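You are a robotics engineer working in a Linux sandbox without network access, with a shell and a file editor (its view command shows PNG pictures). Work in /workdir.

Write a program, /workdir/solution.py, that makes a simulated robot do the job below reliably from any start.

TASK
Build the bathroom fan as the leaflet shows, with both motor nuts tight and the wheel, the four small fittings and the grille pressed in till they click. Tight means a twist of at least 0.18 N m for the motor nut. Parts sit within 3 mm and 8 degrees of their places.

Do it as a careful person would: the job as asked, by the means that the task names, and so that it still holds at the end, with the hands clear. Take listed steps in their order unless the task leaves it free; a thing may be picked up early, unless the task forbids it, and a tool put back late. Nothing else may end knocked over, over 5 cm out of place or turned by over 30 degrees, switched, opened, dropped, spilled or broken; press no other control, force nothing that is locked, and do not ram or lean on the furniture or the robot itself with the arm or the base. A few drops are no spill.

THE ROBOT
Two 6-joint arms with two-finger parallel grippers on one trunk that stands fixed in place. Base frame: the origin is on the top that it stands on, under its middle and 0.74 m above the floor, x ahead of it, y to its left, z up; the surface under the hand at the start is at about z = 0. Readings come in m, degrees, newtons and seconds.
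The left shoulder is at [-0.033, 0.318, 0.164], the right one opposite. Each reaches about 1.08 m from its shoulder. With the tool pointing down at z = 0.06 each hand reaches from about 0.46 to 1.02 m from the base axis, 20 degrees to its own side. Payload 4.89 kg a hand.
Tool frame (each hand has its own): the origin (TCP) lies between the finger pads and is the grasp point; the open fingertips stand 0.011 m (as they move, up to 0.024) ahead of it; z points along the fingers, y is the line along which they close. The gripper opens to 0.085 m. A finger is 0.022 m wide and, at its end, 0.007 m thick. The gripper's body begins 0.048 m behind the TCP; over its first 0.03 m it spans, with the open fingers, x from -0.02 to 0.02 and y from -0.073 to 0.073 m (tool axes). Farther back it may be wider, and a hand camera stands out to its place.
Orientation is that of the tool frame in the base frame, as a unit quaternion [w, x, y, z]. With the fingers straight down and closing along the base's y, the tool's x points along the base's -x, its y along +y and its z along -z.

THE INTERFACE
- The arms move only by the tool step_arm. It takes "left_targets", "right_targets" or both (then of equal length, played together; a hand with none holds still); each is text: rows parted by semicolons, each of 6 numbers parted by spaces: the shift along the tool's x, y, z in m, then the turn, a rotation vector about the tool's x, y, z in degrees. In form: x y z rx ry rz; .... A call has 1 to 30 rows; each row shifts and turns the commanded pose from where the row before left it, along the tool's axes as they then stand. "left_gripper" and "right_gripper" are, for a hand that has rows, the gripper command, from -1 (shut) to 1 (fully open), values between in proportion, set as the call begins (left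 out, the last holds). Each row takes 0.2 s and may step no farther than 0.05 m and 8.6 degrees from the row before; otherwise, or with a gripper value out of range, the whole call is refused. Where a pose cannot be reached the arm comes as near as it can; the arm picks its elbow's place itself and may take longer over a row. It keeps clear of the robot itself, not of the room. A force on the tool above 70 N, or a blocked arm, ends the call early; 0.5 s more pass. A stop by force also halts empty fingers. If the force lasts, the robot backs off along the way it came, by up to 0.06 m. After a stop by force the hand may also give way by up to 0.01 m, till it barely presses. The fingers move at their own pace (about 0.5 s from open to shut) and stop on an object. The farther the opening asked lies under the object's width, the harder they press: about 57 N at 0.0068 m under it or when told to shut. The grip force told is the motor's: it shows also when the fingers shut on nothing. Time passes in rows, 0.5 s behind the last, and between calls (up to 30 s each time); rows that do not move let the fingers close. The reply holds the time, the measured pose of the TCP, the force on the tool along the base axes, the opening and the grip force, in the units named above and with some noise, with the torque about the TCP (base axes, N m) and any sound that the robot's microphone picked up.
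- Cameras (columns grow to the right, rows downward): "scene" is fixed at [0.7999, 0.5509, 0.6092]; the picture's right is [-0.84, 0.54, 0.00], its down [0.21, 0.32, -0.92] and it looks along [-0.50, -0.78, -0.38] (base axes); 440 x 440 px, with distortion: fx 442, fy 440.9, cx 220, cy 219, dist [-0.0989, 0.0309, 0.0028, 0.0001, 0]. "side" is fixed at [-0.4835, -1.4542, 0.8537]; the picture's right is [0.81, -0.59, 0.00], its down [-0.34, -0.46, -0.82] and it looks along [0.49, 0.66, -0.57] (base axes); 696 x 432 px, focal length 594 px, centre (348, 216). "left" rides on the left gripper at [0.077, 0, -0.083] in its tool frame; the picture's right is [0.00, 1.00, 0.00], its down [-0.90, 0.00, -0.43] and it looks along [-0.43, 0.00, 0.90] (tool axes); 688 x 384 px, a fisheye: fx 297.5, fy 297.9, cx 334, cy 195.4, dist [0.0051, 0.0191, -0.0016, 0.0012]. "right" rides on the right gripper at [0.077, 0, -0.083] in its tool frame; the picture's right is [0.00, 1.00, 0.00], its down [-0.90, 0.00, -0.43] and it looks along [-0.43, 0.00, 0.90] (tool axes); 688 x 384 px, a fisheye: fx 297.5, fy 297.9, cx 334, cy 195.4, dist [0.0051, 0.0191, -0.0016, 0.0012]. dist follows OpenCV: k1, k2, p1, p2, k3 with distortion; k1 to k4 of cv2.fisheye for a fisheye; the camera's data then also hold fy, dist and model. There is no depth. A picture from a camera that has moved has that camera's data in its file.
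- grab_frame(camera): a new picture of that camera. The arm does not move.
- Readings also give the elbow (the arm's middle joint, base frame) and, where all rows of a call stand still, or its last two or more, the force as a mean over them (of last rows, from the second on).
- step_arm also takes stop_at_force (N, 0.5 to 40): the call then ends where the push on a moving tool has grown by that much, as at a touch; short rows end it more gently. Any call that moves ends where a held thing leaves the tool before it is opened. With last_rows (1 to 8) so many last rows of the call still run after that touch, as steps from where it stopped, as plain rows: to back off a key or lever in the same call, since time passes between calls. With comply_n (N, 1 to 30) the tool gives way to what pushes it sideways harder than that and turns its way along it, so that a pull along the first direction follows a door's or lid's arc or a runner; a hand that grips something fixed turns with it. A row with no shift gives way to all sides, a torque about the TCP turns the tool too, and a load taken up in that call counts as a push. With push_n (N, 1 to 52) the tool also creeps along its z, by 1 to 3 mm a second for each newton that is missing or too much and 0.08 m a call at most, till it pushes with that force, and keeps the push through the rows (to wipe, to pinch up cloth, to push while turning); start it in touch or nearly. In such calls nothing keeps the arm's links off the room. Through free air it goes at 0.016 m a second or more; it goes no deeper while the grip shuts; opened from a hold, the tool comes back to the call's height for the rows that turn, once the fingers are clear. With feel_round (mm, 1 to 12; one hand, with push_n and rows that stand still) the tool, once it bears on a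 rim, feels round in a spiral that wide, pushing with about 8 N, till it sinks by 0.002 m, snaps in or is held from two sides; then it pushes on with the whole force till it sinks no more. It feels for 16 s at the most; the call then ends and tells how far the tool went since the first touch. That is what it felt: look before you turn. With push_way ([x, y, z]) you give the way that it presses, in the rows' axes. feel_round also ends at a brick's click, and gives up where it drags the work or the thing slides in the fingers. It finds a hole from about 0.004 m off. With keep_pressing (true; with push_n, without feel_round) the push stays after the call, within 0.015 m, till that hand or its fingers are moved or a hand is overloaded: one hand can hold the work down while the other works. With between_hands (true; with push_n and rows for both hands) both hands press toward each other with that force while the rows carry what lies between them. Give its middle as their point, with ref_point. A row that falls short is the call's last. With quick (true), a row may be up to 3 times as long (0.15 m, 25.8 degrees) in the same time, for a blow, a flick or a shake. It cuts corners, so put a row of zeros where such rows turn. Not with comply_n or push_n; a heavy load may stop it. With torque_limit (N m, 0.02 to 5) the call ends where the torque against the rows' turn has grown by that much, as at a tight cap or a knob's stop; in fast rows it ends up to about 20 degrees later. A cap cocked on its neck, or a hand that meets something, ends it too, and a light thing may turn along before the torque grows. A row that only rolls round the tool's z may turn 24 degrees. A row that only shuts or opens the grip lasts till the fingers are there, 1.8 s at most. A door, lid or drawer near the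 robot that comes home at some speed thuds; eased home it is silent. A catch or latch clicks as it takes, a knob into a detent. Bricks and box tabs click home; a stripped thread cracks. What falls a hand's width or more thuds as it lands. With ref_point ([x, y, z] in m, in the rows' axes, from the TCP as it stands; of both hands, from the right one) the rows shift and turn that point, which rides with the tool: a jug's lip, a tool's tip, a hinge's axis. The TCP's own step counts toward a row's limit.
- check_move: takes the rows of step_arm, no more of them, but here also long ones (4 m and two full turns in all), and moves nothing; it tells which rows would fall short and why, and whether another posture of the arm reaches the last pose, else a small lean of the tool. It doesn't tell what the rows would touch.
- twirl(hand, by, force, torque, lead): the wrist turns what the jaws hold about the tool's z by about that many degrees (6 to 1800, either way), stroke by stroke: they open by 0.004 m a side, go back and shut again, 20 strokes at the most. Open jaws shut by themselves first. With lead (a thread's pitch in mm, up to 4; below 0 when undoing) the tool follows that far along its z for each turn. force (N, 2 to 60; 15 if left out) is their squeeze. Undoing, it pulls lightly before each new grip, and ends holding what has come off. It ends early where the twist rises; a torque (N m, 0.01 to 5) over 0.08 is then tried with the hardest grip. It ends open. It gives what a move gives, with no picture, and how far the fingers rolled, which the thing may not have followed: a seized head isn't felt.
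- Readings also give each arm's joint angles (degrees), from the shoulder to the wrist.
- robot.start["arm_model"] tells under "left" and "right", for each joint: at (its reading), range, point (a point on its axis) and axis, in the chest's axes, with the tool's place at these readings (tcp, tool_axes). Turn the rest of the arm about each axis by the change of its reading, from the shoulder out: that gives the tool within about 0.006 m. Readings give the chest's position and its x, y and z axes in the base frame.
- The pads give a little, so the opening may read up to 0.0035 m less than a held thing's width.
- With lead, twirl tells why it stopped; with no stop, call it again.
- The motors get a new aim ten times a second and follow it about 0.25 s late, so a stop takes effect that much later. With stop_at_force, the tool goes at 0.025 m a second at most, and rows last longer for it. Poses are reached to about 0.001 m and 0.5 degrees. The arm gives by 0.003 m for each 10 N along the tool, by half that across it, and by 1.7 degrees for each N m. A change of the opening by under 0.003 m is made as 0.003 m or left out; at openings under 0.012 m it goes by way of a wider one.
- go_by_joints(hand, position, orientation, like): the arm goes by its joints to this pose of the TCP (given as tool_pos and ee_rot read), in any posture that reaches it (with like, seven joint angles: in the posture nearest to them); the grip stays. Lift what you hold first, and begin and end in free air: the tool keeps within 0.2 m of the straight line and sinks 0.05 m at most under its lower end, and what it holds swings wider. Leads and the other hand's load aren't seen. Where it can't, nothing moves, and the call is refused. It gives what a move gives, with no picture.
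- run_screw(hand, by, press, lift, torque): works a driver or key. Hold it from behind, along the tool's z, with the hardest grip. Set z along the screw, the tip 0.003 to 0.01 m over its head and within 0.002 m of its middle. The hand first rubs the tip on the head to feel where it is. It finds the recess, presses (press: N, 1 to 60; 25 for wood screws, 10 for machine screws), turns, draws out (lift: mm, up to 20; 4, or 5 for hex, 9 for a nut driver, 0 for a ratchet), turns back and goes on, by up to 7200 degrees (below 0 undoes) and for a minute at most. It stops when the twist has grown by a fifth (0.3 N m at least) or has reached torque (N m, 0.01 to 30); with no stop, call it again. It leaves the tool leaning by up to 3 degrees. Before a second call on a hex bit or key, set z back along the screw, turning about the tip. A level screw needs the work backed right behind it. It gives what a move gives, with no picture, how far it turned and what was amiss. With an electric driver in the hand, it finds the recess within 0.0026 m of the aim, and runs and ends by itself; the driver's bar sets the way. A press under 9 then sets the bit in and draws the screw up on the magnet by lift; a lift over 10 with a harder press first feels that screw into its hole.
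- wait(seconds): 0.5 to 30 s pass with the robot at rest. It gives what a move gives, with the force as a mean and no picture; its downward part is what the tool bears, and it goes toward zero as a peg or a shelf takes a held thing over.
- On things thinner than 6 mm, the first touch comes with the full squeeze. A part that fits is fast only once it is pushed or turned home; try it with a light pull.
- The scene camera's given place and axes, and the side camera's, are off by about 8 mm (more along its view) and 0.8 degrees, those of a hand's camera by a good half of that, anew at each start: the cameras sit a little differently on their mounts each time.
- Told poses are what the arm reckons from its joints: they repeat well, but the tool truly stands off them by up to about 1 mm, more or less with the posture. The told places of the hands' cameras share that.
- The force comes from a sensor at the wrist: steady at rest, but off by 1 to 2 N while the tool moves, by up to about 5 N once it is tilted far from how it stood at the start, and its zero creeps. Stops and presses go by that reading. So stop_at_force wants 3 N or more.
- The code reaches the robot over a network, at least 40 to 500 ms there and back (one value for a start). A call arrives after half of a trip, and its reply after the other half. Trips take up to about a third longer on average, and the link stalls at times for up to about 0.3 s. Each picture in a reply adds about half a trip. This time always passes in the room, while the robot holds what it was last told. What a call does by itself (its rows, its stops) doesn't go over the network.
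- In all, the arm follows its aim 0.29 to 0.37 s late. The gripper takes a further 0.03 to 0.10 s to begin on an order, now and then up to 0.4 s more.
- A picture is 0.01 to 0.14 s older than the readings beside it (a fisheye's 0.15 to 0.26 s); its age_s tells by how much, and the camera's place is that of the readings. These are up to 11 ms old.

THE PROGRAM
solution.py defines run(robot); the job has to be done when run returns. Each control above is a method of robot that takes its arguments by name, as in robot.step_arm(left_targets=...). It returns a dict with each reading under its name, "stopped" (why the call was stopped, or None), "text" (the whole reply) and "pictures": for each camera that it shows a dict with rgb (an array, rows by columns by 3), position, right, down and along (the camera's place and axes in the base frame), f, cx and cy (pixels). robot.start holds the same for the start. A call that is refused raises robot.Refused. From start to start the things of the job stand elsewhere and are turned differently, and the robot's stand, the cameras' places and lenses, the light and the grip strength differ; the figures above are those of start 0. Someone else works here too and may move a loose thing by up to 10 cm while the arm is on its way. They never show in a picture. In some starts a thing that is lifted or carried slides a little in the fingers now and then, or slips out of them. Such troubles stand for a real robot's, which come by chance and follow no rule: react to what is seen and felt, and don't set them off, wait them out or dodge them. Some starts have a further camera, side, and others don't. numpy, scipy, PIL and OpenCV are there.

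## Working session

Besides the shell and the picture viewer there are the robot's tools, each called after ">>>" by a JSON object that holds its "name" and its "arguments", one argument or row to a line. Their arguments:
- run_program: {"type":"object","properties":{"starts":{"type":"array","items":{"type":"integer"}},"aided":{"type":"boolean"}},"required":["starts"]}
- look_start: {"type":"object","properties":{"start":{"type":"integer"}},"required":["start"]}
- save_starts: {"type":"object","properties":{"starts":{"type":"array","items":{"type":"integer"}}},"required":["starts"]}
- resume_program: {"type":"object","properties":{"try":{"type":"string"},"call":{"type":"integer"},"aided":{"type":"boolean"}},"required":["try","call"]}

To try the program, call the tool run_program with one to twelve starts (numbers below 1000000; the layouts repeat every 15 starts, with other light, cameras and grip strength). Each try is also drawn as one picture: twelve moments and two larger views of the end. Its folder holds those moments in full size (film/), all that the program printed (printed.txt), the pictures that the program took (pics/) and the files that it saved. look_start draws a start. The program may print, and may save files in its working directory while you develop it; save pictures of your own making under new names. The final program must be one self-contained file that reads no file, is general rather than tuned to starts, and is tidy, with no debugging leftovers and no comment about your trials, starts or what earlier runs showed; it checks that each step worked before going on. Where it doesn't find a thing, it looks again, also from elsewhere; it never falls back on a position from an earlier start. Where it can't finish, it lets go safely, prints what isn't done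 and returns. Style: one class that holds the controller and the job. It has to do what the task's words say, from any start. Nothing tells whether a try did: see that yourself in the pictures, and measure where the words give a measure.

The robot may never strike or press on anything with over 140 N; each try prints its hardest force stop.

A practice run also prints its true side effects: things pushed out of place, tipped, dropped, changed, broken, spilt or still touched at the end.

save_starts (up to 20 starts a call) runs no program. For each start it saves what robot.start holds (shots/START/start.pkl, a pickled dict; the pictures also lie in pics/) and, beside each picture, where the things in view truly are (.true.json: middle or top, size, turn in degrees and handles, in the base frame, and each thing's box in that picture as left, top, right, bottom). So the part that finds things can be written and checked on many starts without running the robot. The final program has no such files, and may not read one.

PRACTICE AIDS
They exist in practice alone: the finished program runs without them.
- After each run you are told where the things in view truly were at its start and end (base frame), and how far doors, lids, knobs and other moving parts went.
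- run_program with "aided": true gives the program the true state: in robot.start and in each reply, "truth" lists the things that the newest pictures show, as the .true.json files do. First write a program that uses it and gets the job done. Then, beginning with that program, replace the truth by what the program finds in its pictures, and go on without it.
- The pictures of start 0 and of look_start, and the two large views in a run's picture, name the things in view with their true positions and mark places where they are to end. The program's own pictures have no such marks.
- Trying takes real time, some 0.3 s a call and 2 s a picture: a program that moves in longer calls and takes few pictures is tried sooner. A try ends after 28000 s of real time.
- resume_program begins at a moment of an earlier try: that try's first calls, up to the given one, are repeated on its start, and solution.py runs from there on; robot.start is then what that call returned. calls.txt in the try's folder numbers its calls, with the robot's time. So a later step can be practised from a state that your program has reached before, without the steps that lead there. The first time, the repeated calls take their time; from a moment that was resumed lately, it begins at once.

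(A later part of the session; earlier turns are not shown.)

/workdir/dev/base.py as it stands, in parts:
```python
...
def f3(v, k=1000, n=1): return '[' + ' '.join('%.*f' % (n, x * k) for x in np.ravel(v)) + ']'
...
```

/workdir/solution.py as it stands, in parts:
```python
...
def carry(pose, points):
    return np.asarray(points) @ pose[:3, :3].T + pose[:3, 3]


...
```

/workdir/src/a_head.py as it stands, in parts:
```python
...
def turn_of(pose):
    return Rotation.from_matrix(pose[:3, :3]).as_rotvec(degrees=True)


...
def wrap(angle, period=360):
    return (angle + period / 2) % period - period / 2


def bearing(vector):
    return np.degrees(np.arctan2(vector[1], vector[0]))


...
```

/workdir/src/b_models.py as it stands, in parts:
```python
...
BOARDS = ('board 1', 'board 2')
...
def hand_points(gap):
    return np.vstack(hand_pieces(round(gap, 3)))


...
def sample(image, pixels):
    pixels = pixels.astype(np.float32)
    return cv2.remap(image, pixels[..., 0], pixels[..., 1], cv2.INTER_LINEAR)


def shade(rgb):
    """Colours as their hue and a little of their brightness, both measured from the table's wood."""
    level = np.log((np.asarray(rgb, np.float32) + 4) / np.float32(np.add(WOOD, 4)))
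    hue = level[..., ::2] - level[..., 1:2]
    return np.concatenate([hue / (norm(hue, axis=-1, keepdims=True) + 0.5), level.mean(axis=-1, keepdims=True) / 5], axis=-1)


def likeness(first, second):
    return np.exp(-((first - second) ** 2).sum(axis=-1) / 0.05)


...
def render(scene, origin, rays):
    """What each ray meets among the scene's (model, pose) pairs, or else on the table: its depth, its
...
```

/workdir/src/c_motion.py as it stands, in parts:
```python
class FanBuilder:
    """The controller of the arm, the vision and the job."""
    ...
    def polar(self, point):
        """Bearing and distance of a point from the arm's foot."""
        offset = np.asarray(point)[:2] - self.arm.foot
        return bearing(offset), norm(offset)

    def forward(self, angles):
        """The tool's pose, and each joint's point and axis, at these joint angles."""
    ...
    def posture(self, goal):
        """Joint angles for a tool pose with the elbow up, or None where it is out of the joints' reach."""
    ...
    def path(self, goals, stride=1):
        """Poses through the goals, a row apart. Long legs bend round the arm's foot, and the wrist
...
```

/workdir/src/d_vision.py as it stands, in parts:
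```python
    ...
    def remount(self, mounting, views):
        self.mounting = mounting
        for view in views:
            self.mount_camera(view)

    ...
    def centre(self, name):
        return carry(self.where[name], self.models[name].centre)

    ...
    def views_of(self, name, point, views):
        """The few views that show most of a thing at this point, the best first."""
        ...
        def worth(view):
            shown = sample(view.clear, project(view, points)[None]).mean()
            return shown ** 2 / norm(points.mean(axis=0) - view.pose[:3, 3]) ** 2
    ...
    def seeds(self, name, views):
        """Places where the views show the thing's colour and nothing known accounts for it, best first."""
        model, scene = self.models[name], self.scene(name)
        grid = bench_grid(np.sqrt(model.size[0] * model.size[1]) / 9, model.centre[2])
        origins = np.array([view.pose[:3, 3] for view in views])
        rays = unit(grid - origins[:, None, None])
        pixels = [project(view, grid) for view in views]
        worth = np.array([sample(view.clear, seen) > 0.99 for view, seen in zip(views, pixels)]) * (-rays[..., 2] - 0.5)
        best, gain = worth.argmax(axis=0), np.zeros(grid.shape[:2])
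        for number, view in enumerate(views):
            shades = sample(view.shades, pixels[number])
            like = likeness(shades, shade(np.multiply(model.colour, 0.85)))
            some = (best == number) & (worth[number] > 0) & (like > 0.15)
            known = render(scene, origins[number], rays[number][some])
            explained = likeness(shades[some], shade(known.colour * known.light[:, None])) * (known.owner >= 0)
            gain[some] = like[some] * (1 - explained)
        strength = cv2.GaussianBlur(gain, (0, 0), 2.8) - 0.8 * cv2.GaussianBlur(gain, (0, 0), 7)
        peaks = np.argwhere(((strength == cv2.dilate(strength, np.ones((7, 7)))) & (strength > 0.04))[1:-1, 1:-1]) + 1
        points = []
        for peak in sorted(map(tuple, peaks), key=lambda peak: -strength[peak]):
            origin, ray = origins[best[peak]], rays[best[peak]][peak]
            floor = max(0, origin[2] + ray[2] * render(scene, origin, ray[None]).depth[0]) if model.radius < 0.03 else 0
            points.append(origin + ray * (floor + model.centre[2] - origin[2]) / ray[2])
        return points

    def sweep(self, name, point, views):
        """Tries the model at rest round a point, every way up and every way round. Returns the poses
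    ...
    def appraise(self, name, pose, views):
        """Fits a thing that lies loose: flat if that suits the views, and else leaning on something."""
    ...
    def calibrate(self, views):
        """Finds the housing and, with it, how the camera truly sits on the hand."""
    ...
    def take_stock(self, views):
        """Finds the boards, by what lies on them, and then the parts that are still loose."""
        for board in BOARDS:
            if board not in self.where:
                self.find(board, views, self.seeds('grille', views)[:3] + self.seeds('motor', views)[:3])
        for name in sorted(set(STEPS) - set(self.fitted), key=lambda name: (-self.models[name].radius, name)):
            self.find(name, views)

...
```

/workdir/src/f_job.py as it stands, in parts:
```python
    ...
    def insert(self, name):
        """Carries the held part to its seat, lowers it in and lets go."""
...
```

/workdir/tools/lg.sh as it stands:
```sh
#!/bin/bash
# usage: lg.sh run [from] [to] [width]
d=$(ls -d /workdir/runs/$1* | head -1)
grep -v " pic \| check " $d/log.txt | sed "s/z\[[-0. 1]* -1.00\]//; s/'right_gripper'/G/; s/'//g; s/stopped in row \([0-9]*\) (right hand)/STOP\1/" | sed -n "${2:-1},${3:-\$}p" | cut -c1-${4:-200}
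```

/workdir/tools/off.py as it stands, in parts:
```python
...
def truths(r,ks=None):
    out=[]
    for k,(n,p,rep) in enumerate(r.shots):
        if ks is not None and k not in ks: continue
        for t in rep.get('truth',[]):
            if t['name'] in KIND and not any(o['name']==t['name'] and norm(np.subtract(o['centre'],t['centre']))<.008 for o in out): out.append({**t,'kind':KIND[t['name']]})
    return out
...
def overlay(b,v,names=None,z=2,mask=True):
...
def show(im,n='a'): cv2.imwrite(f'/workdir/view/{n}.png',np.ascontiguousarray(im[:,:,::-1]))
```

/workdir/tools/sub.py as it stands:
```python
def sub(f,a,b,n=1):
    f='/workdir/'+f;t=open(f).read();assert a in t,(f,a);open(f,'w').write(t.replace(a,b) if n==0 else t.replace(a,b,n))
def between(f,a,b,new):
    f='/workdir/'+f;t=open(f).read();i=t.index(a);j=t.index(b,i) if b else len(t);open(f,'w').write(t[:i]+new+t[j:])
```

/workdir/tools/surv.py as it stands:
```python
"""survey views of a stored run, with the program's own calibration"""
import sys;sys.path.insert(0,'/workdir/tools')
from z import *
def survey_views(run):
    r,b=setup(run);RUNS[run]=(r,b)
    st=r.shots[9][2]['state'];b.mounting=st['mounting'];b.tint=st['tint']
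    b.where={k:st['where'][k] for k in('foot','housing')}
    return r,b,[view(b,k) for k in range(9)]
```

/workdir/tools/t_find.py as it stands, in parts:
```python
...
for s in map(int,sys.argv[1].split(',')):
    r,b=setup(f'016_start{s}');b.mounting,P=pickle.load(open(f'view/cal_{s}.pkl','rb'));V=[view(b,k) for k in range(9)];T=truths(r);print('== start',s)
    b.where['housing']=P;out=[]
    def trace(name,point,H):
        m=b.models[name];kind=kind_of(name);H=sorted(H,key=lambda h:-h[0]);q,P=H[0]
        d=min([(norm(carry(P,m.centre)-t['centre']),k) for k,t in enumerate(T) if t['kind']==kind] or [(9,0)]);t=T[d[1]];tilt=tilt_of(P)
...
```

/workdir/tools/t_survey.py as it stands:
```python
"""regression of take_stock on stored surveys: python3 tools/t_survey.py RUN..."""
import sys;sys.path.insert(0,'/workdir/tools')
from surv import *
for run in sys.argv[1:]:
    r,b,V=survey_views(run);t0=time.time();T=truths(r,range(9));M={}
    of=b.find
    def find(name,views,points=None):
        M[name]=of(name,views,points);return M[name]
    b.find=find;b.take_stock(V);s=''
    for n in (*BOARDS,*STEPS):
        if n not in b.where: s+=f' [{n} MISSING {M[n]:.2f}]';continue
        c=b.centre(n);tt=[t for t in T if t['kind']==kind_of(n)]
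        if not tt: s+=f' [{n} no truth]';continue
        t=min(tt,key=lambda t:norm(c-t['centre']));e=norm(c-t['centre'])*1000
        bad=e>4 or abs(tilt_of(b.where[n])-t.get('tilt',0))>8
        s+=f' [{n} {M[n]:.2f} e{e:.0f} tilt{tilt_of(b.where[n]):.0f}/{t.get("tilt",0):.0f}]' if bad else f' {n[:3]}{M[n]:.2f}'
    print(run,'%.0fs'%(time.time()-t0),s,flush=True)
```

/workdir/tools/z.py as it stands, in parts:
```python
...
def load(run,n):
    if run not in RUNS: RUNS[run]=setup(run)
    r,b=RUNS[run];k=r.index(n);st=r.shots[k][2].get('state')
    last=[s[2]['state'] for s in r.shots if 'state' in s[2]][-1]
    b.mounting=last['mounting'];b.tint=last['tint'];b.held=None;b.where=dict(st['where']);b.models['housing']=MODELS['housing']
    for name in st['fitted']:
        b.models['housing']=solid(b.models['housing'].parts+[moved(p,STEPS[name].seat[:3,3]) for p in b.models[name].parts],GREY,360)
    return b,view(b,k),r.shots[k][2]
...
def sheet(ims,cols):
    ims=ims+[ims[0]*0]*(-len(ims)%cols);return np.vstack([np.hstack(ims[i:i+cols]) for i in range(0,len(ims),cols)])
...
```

```bash
cd /workdir
cat > /tmp/e2.py <<'EOF'
import sys;sys.path.insert(0,'/workdir/tools')
from sub import *
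f='src/d_vision.py'
between(f,"        best, gain = worth.argmax(axis=0)","        strength = cv2.GaussianBlur(gain","""        steep, gains = (worth > 0) & (worth >= np.sort(worth, axis=0)[-2:].min(axis=0)), np.zeros(worth.shape)
        for number, view in enumerate(views):
            shades = sample(view.shades, pixels[number])
            like = likeness(shades, shade(np.multiply(model.colour, 0.85)))
            some = steep[number] & (like > 0.15)
            known = render(scene, origins[number], rays[number][some])
            explained = likeness(shades[some], shade(known.colour * known.light[:, None])) * (known.owner >= 0)
            gains[number][some] = like[some] * (1 - explained)
        best, gain = (worth + gains).argmax(axis=0), gains.sum(axis=0) / np.maximum(steep.sum(axis=0), 1)
""")
sub('tools/surv.py',"""    return r,b,[view(b,k) for k in range(9)]""","""    V=[view(b,k) for k in range(9)]
    if recal:
        b.where.pop('housing');b.remount(np.eye(4),V);b.look_into_housing=lambda:(b.remount(b.mounting,V[5:]),V[5:])[1];b.calibrate(V[:5])
    return r,b,V""")
sub('tools/surv.py',"def survey_views(run):","def survey_views(run,recal=True):")
EOF
python3 /tmp/e2.py; export OMP_NUM_THREADS=1; (python3 tools/t_survey.py 020_start12 020_start2 020_start4 &  python3 tools/t_survey.py 019_start12 018_start7; wait)
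```

```text
019_start12 29s  boa0.87 boa0.77 mou0.88 mou0.89 mot0.91 nut0.89 nut0.81 whe0.81 gla0.85 rec0.91 sen0.94 cap0.81 col0.90 gri0.95
020_start12 32s  boa0.91 boa0.83 mou0.91 mou1.00 mot0.91 nut0.87 nut0.90 whe0.85 gla0.89 rec0.93 sen0.96 cap0.80 col0.88 gri0.98
020_start2 35s  boa0.76 boa0.88 mou0.89 mou0.70 mot0.77 nut0.86 nut0.74 whe0.82 gla0.70 rec0.90 [sensor 0.78 e3 tilt180/0] cap0.73 col0.91 gri0.84
018_start7 107s  boa0.79 [board 2 0.70 e19 tilt0/0] [mount 1 0.75 e5 tilt0/0] [mount 2 0.72 e5 tilt0/0] mot0.60 nut0.90 [nut 2 0.63 e4 tilt180/30] whe0.73 gla0.67 rec0.84 sen0.66 cap0.67 col0.81 gri0.62
020_start4 52s  boa0.67 boa0.82 mou0.85 mou0.86 mot0.77 nut0.87 nut0.73 whe0.83 gla0.76 rec0.78 sen0.68 cap0.82 col0.81 gri0.75
```

```bash
cd /workdir && cat > /tmp/n2.py <<'EOF'
import sys;sys.path.insert(0,'/workdir/tools')
from surv import *
r,b,V=survey_views(sys.argv[1]);T=truths(r,range(9))
print(f3(b.mounting[:3,3]),turn_of(b.mounting).round(2),[s[0] for s in r.shots[:10]])
b.take_stock(V)
for t in T:
    if t['kind'] in('board','housing'):print(t['name'],t['centre'],t['yaw'],t['size'])
for n in (*BOARDS,'housing'): print(n,f3(b.centre(n)),bearing(b.where[n][:3,0]))
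show(sheet([overlay(b,v,z=1) for v in V[:6]],2))
EOF
OMP_NUM_THREADS=2 python3 /tmp/n2.py 018_start7
```

```text
[-1.8 1.8 -4.0] [0.11 0.15 0.35] ['5', '9', '13', '17', '21', '25', '29', '33', '37', '44']
fan housing [0.368, -0.596, 0.041] -88.0 [0.209, 0.19, 0.082]
fan parts board [0.35, -0.89, 0.006] -90.0 [0.27, 0.3, 0.012]
fan grille board [0.35, -0.305, 0.006] -90.0 [0.27, 0.3, 0.012]
board 1 [349.8 -305.1 6.0] 88.62226620143814
board 2 [361.0 -905.1 6.0] -0.859142591451771
housing [367.8 -595.3 41.0] -88.56494381305474
```

View /workdir/view/a.png

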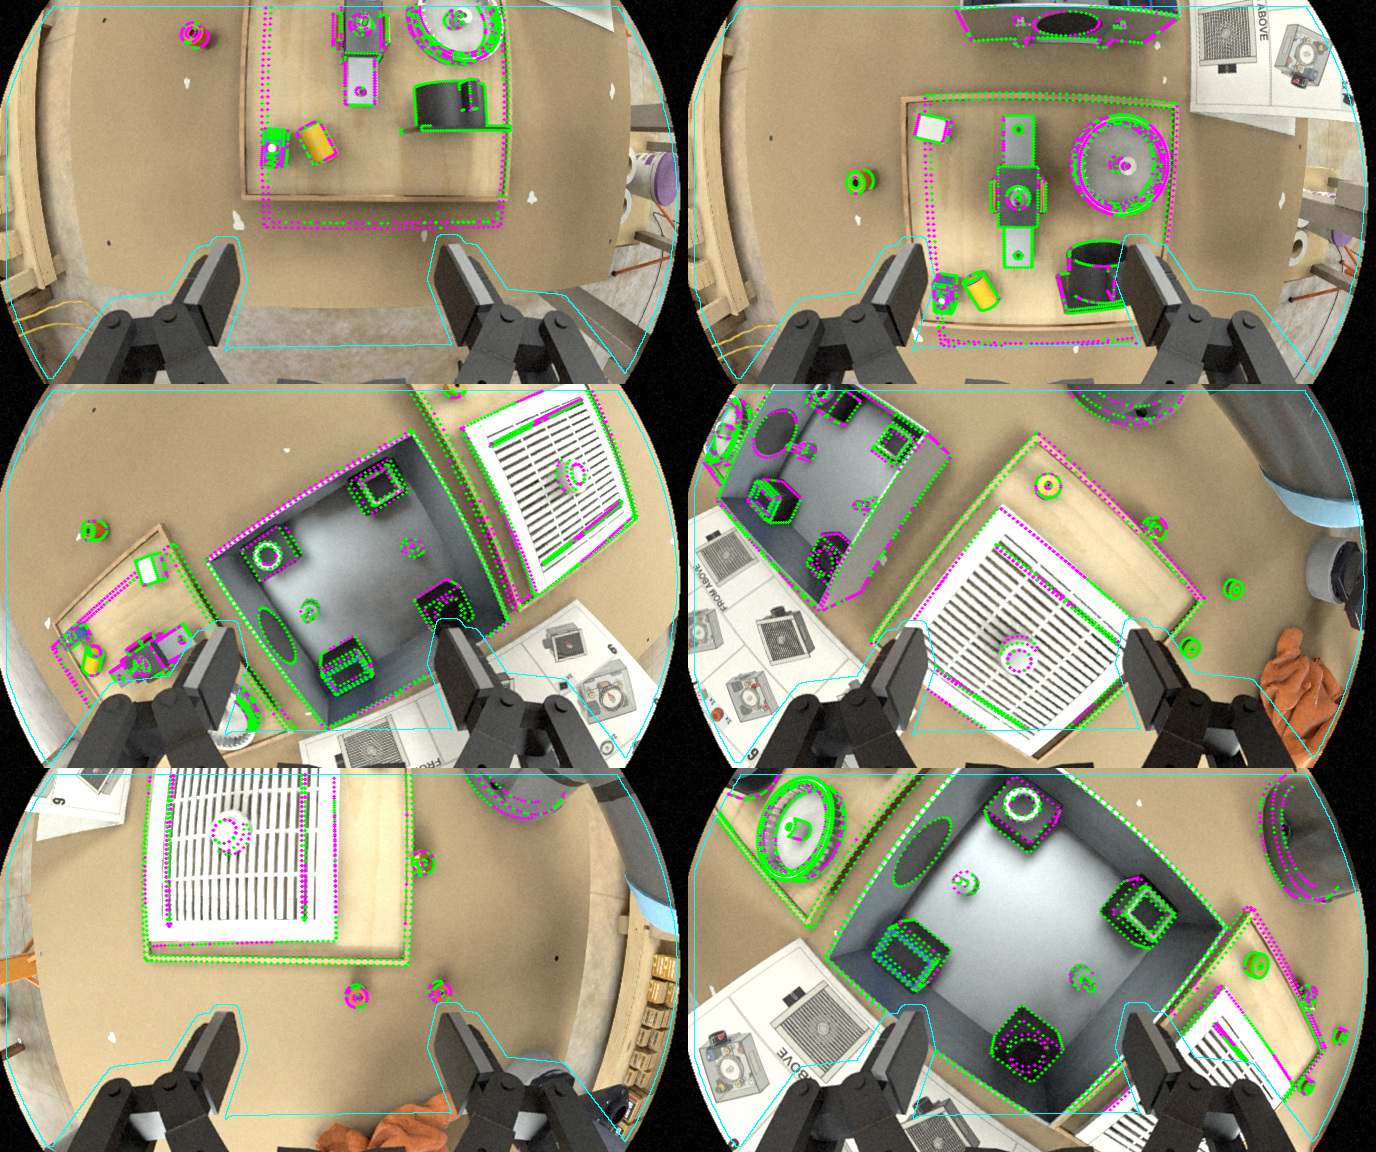

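```bash
cd /workdir && grep -n "sleep" runs/018_start7/solution.py runs/019_start12/solution.py runs/020_start2/solution.py; tools/lg.sh 018_start7 1 12; tools/lg.sh 020_start2 1 12
cat > /tmp/e2.py <<'EOF'
import sys;sys.path.insert(0,'/workdir/tools')
from sub import *
f='src/d_vision.py'
between(f,"        best = Record(merit=0.0)\n","        if best.merit > 0.6:","""        best = Record(merit=0.0)
        for point in [*(self.seeds(name, views) if points is None else points)[:6], None]:
            if point is None and best.merit > 0.4:
                point = carry(best.pose, self.models[name].centre)
            if point is not None and best.merit < 0.75:
                near = self.views_of(name, point, views)
                options = [self.appraise(name, guess, near) for guess in self.sweep(name, point, near[:2])]
                best = max(best, max(options, key=lambda option: option.weight), key=lambda option: option.merit)
""")
EOF
python3 /tmp/e2.py; export OMP_NUM_THREADS=1; python3 tools/t_survey.py 018_start7
```

```text
runs/020_start2/solution.py:655:        time.sleep(0.3)
1 t3 L x12  [379.7 340.2 330.3] yaw 0.0  F [-0.5 -0.1 0.0] Tz -0.01 g 85.2/0
3 t4 R x1  [207.1 -923.2 322.3] yaw 0.0  F [0.2 -0.4 0.1] Tz 0.01 g 85.2/0
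4 t7 R x13 {G: 1.0} [300.3 -1016.3 209.3] yaw -90.0 z[-0.00 0.26 -0.97] F [-1.0 -0.2 0.4] Tz -0.06 g 85.2/0
7 t8 R x1  [300.2 -1016.2 209.5] yaw -89.8 z[-0.00 0.26 -0.97] F [-0.8 -0.2 0.3] Tz -0.05 g 85.2/0
8 t10 R x5 {G: 1.0} [329.5 -855.8 208.6] yaw -89.8 z[-0.00 0.26 -0.97] F [-0.7 -0.5 0.0] Tz -0.05 g 85.2/0
11 t11 R x1  [329.3 -856.2 208.6] yaw -89.8 z[-0.00 0.26 -0.97] F [-0.7 -0.3 0.3] Tz -0.05 g 85.2/0
12 t14 R x9 {G: 1.0} [352.7 -612.8 208.7] yaw -29.9 z[-0.23 0.13 -0.97] F [-0.5 -0.2 0.0] Tz -0.03 g 85.2/0
15 t15 R x1  [352.6 -613.0 208.6] yaw -29.9 z[-0.23 0.13 -0.97] F [-0.6 -0.2 0.1] Tz -0.04 g 85.2/0
16 t18 R x10 {G: 1.0} [320.1 -352.8 208.9] yaw 39.9 z[-0.20 -0.16 -0.97] F [0.0 -0.6 -0.1] Tz 0.01 g 85.2/0
19 t19 R x1  [320.1 -352.7 208.8] yaw 39.9 z[-0.20 -0.16 -0.97] F [-0.1 -0.8 -0.1] Tz 0.00 g 85.2/0
20 t21 R x8 {G: 1.0} [279.6 -173.0 208.9] yaw -269.8 z[-0.00 -0.26 -0.97] F [0.1 -0.9 -0.1] Tz 0.03 g 85.2/0
23 t26 R x1  [279.7 -173.2 208.9] yaw -269.8 z[0.00 -0.26 -0.97] F [0.1 -0.7 -0.1] Tz 0.03 g 85.2/0
1 t3 L x10  [379.4 340.0 329.4] yaw -0.0  F [0.0 -0.4 0.7] Tz 0.02 g 85.3/0
3 t6 R x12 {G: 1.0} [300.0 -1016.8 208.8] yaw -90.0 z[0.00 0.26 -0.97] F [-0.7 0.2 0.7] Tz 0.02 g 85.3/0
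6 t9 R x4 {G: 1.0} [329.8 -856.6 208.9] yaw -89.9 z[0.00 0.26 -0.97] F [0.1 -0.5 0.9] Tz 0.03 g 85.3/0
9 t12 R x8 {G: 1.0} [353.2 -613.5 208.5] yaw -30.3 z[-0.22 0.13 -0.97] F [-0.2 -0.3 1.0] Tz 0.01 g 85.3/0
12 t16 R x9 {G: 1.0} [320.7 -352.9 208.5] yaw 39.9 z[-0.20 -0.17 -0.97] F [0.6 -1.0 0.1] Tz -0.08 g 85.3/0
15 t19 R x7 {G: 1.0} [280.8 -173.4 208.4] yaw -270.0 z[0.00 -0.26 -0.97] F [0.6 -0.4 -0.7] Tz -0.07 g 85.3/0
18 t27 R x10 {G: 1.0} [375.5 -581.8 149.6] yaw 37.3 z[-0.21 -0.15 -0.97] F [0.2 -0.1 0.1] Tz -0.05 g 85.3/0
21 t31 R x12 {G: 1.0} [342.9 -596.7 192.9] yaw -52.7  F [0.3 -0.1 0.1] Tz 0.00 g 85.3/0
24 t35 R x11 {G: 1.0} [318.3 -636.1 136.3] yaw -132.6 z[0.23 0.25 -0.94] F [0.2 -0.1 0.8] Tz 0.06 g 85.3/0
27 t39 R x9 {G: 1.0} [335.9 -597.8 164.1] yaw -202.7 z[0.08 -0.03 -1.00] F [0.4 -0.4 0.2] Tz 0.00 g 85.3/0
   >> foot 0 [60.2 -420.2 115.0] tilt 0 yaw 0.0
   >> housing 0 [347.0 -605.3 41.0] tilt 0 yaw -94.8 | err [-1.0 0.7 0.0] tilt 0 yaw -94.0
018_start7 69s  boa0.79 boa0.85 [mount 1 0.75 e5 tilt0/0] [mount 2 0.72 e5 tilt0/0] mot0.64 nut0.90 [nut 2 0.69 e3 tilt90/30] whe0.74 gla0.67 rec0.83 sen0.67 cap0.67 col0.81 gri0.64
```

```bash
cd /workdir; cat > /tmp/r1.py <<'EOF'
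import sys;sys.path.insert(0,'/workdir/tools')
from off import *
st=pickle.load(open('/workdir/shots/0/start.pkl','rb'));b=FanBuilder(Record(start=st))
print(b.arm.point.round(3),b.arm.range)
R=pickle.load(open('/workdir/runs/021_start0/reach.pkl','rb'));out=[]
import collections;print(collections.Counter(__import__('re').sub(r'[0-9.]+','#',o['t'])[:260] for o in R).most_common(6))
for o in R:
    if not 0<o['k']<29: continue
    a=b.posture(o['P'])
    if a is None: continue
    _,P,_=b.forward(a);d=P[3]-P[0];d[2]=max(d[2],0)
    H=carry(o['P'],hand_points(.085)[::3]);s=np.clip((H-P[0])@(P[1]-P[0])/norm(P[1]-P[0])**2,0,1);h=norm(H-P[0]-s[:,None]*(P[1]-P[0]),axis=1).min()
    out.append((norm(d),h,o['lean'],o['z'],wrap(o['yaw']-o['be']),b.polar(o['P'][:3,3])[1],a[2],a[4]))
out=np.array(out);print(len(out))
print(np.histogram(out[:,0],bins=[0,.14,.145,.15,.153,.156,.16,.165,.17,.2,1]))
far=out[out[:,0]>.16];print(far[np.argsort(-far[:,1])].round(3)[:30])
EOF
python3 /tmp/r1.py
```

```text
[[ 0.06  -0.42   0.164]
 [ 0.198 -0.416  0.164]
 [ 0.067 -0.429  0.589]
 [ 0.078 -0.82   0.6  ]
 [ 0.205 -0.817  0.6  ]
 [ 0.208 -0.917  0.5  ]] [[-170.  170.]
 [ -95.  112.]
 [   2.  164.]
 [ -66.  273.]
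 [-170.  170.]
 [-175.  175.]]
[("right hand would fall short: row #, #, #, #, #, #, #, #, #, #, #, #, #, #, #, #, #, #, #, #, #, #, #, #, #, #, #, #, #, # (row #: the arm would meet the robot's body; short by # m and # degrees; no clear posture reaches the last pose from here; it does with th", 32), ('every row is in reach', 31), ('right hand would fall short: row #, #, #, #, #, #, #, #, #, #, #, #, #, #, #, #, #, #, #, #, #, #, #, #, #, #, #, #, #, # (row #: joint # at its end (# is at the shoulder); short by # m and # degrees; no clear posture reaches the last pose from here; it does w', 17), ('right hand would fall short: row #, #, #, #, #, #, #, #, #, #, #, #, #, #, #, #, #, #, #, #, #, #, #, #, #, #, #, #, #, # (row #: joint # at its end (# is at the shoulder); short by # m and # degrees; another posture of the arm reaches the last pose)', 15), ("right hand would fall short: row #, #, #, #, #, #, #, #, #, #, #, #, #, #, #, #, #, #, #, #, #, #, #, #, #, #, #, #, #, # (row #: the arm would meet the robot's body; short by # m and # degrees; another posture of the arm reaches the last pose)", 13), ("right hand would fall short: row #, #, #, #, # (row #: the arm would meet the robot's body; short by # m and # degrees; no clear posture reaches the last pose from here; it does with the tool turned by [-#, #, #] degrees about the base axes)", 12)]
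307
(array([  0,   4,  24,  57,  40,  12,   7,   9,  41, 113]), array([0.   , 0.14 , 0.145, 0.15 , 0.153, 0.156, 0.16 , 0.165, 0.17 ,
       0.2  , 1.   ]))
[[ 1.65000e-01  2.62000e-01  6.00000e+01  2.60000e-02 -1.64379e+02
   4.70000e-01  1.53617e+02  5.14820e+01]
 [ 1.68000e-01  2.56000e-01  6.00000e+01  4.30000e-02 -1.52295e+02
   4.71000e-01  1.54845e+02  4.35140e+01]
 [ 1.63000e-01  2.38000e-01  6.00000e+01  9.30000e-02 -1.28433e+02
   4.51000e-01  1.57424e+02  3.17460e+01]
 [ 1.78000e-01  1.56000e-01  3.00000e+01  1.62000e-01 -1.78147e+02
   3.16000e-01  1.55355e+02  6.92010e+01]
 [ 2.54000e-01  1.44000e-01  5.00000e+00  1.79000e-01  1.27740e+02
   2.19000e-01  1.44052e+02  9.09920e+01]
 [ 2.47000e-01  1.27000e-01  1.00000e+01  1.81000e-01  9.77550e+01
   2.10000e-01  1.45151e+02  9.64340e+01]
 [ 1.61000e-01  1.24000e-01  3.00000e+01  1.30000e-01 -1.54029e+02
   3.03000e-01  1.57769e+02  6.18200e+01]
 [ 2.25000e-01  1.21000e-01  5.00000e+00  1.51000e-01  1.22286e+02
   2.12000e-01  1.48372e+02  9.13480e+01]
 [ 2.16000e-01  1.17000e-01  5.00000e+00  1.42000e-01  1.24381e+02
   2.13000e-01  1.49668e+02  9.11710e+01]
 [ 2.77000e-01  1.13000e-01  0.00000e+00  1.95000e-01 -2.31400e+00
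   2.00000e-01  1.40585e+02  9.00000e+01]
 [ 1.66000e-01  1.05000e-01  1.50000e+01  1.12000e-01  1.78694e+02
   2.48000e-01  1.56979e+02  7.94370e+01]
 [ 2.87000e-01  1.03000e-01  5.00000e+00  1.98000e-01 -1.55580e+01
   1.80000e-01  1.39143e+02  9.22290e+01]
 [ 2.49000e-01  9.80000e-02  5.00000e+00  1.72000e-01  8.19840e+01
   1.98000e-01  1.44777e+02  9.41420e+01]
 [ 2.75000e-01  9.80000e-02  5.00000e+00  1.94000e-01 -1.35891e+02
   2.16000e-01  1.40961e+02  8.50110e+01]
 [ 2.10000e-01  9.40000e-02  1.00000e+01  1.41000e-01  8.06090e+01
   1.93000e-01  1.50536e+02  9.82770e+01]
 [ 2.51000e-01  9.30000e-02  1.50000e+01  1.76000e-01 -1.32230e+02
   2.46000e-01  1.44529e+02  7.49990e+01]
 [ 2.19000e-01  9.20000e-02  1.00000e+01  1.20000e-01 -9.65660e+01
   2.34000e-01  1.49218e+02  8.13490e+01]
 [ 2.70000e-01  9.10000e-02  5.00000e+00  1.90000e-01 -1.40765e+02
   2.12000e-01  1.41740e+02  8.50410e+01]
 [ 2.30000e-01  9.10000e-02  1.00000e+01  1.37000e-01 -1.07801e+02
   2.36000e-01  1.47695e+02  8.05910e+01]
 [ 2.79000e-01  9.10000e-02  2.00000e+01  1.64000e-01 -9.81100e+00
   1.59000e-01  1.40311e+02  9.80370e+01]
 [ 2.77000e-01  9.00000e-02  0.00000e+00  1.95000e-01 -1.27128e+02
   1.95000e-01  1.40704e+02  9.00000e+01]
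 [ 2.77000e-01  9.00000e-02  2.00000e+01  1.62000e-01 -6.12970e+01
   2.13000e-01  1.40724e+02  8.09580e+01]
 [ 2.98000e-01  9.00000e-02  2.00000e+01  1.85000e-01 -2.76540e+01
   1.61000e-01  1.37557e+02  9.27220e+01]
 [ 2.74000e-01  8.90000e-02  1.00000e+01  1.79000e-01 -4.06160e+01
   1.65000e-01  1.41110e+02  9.04850e+01]
 [ 2.60000e-01  8.90000e-02  1.00000e+01  1.85000e-01  5.61880e+01
   1.75000e-01  1.43204e+02  9.98590e+01]
 [ 2.96000e-01  8.90000e-02  1.50000e+01  1.96000e-01 -7.92960e+01
   2.17000e-01  1.37794e+02  8.00710e+01]
 [ 2.41000e-01  8.90000e-02  2.00000e+01  1.25000e-01 -5.96000e-01
   1.57000e-01  1.46058e+02  1.00835e+02]
 [ 2.65000e-01  8.90000e-02  5.00000e+00  1.77000e-01 -1.03010e+01
   1.74000e-01  1.42463e+02  9.27280e+01]
 [ 2.26000e-01  8.80000e-02  5.00000e+00  1.33000e-01 -9.96470e+01
   2.20000e-01  1.48306e+02  8.56240e+01]
 [ 2.96000e-01  8.80000e-02  2.00000e+01  1.93000e-01 -7.84750e+01
   2.28000e-01  1.37755e+02  7.65520e+01]]
```

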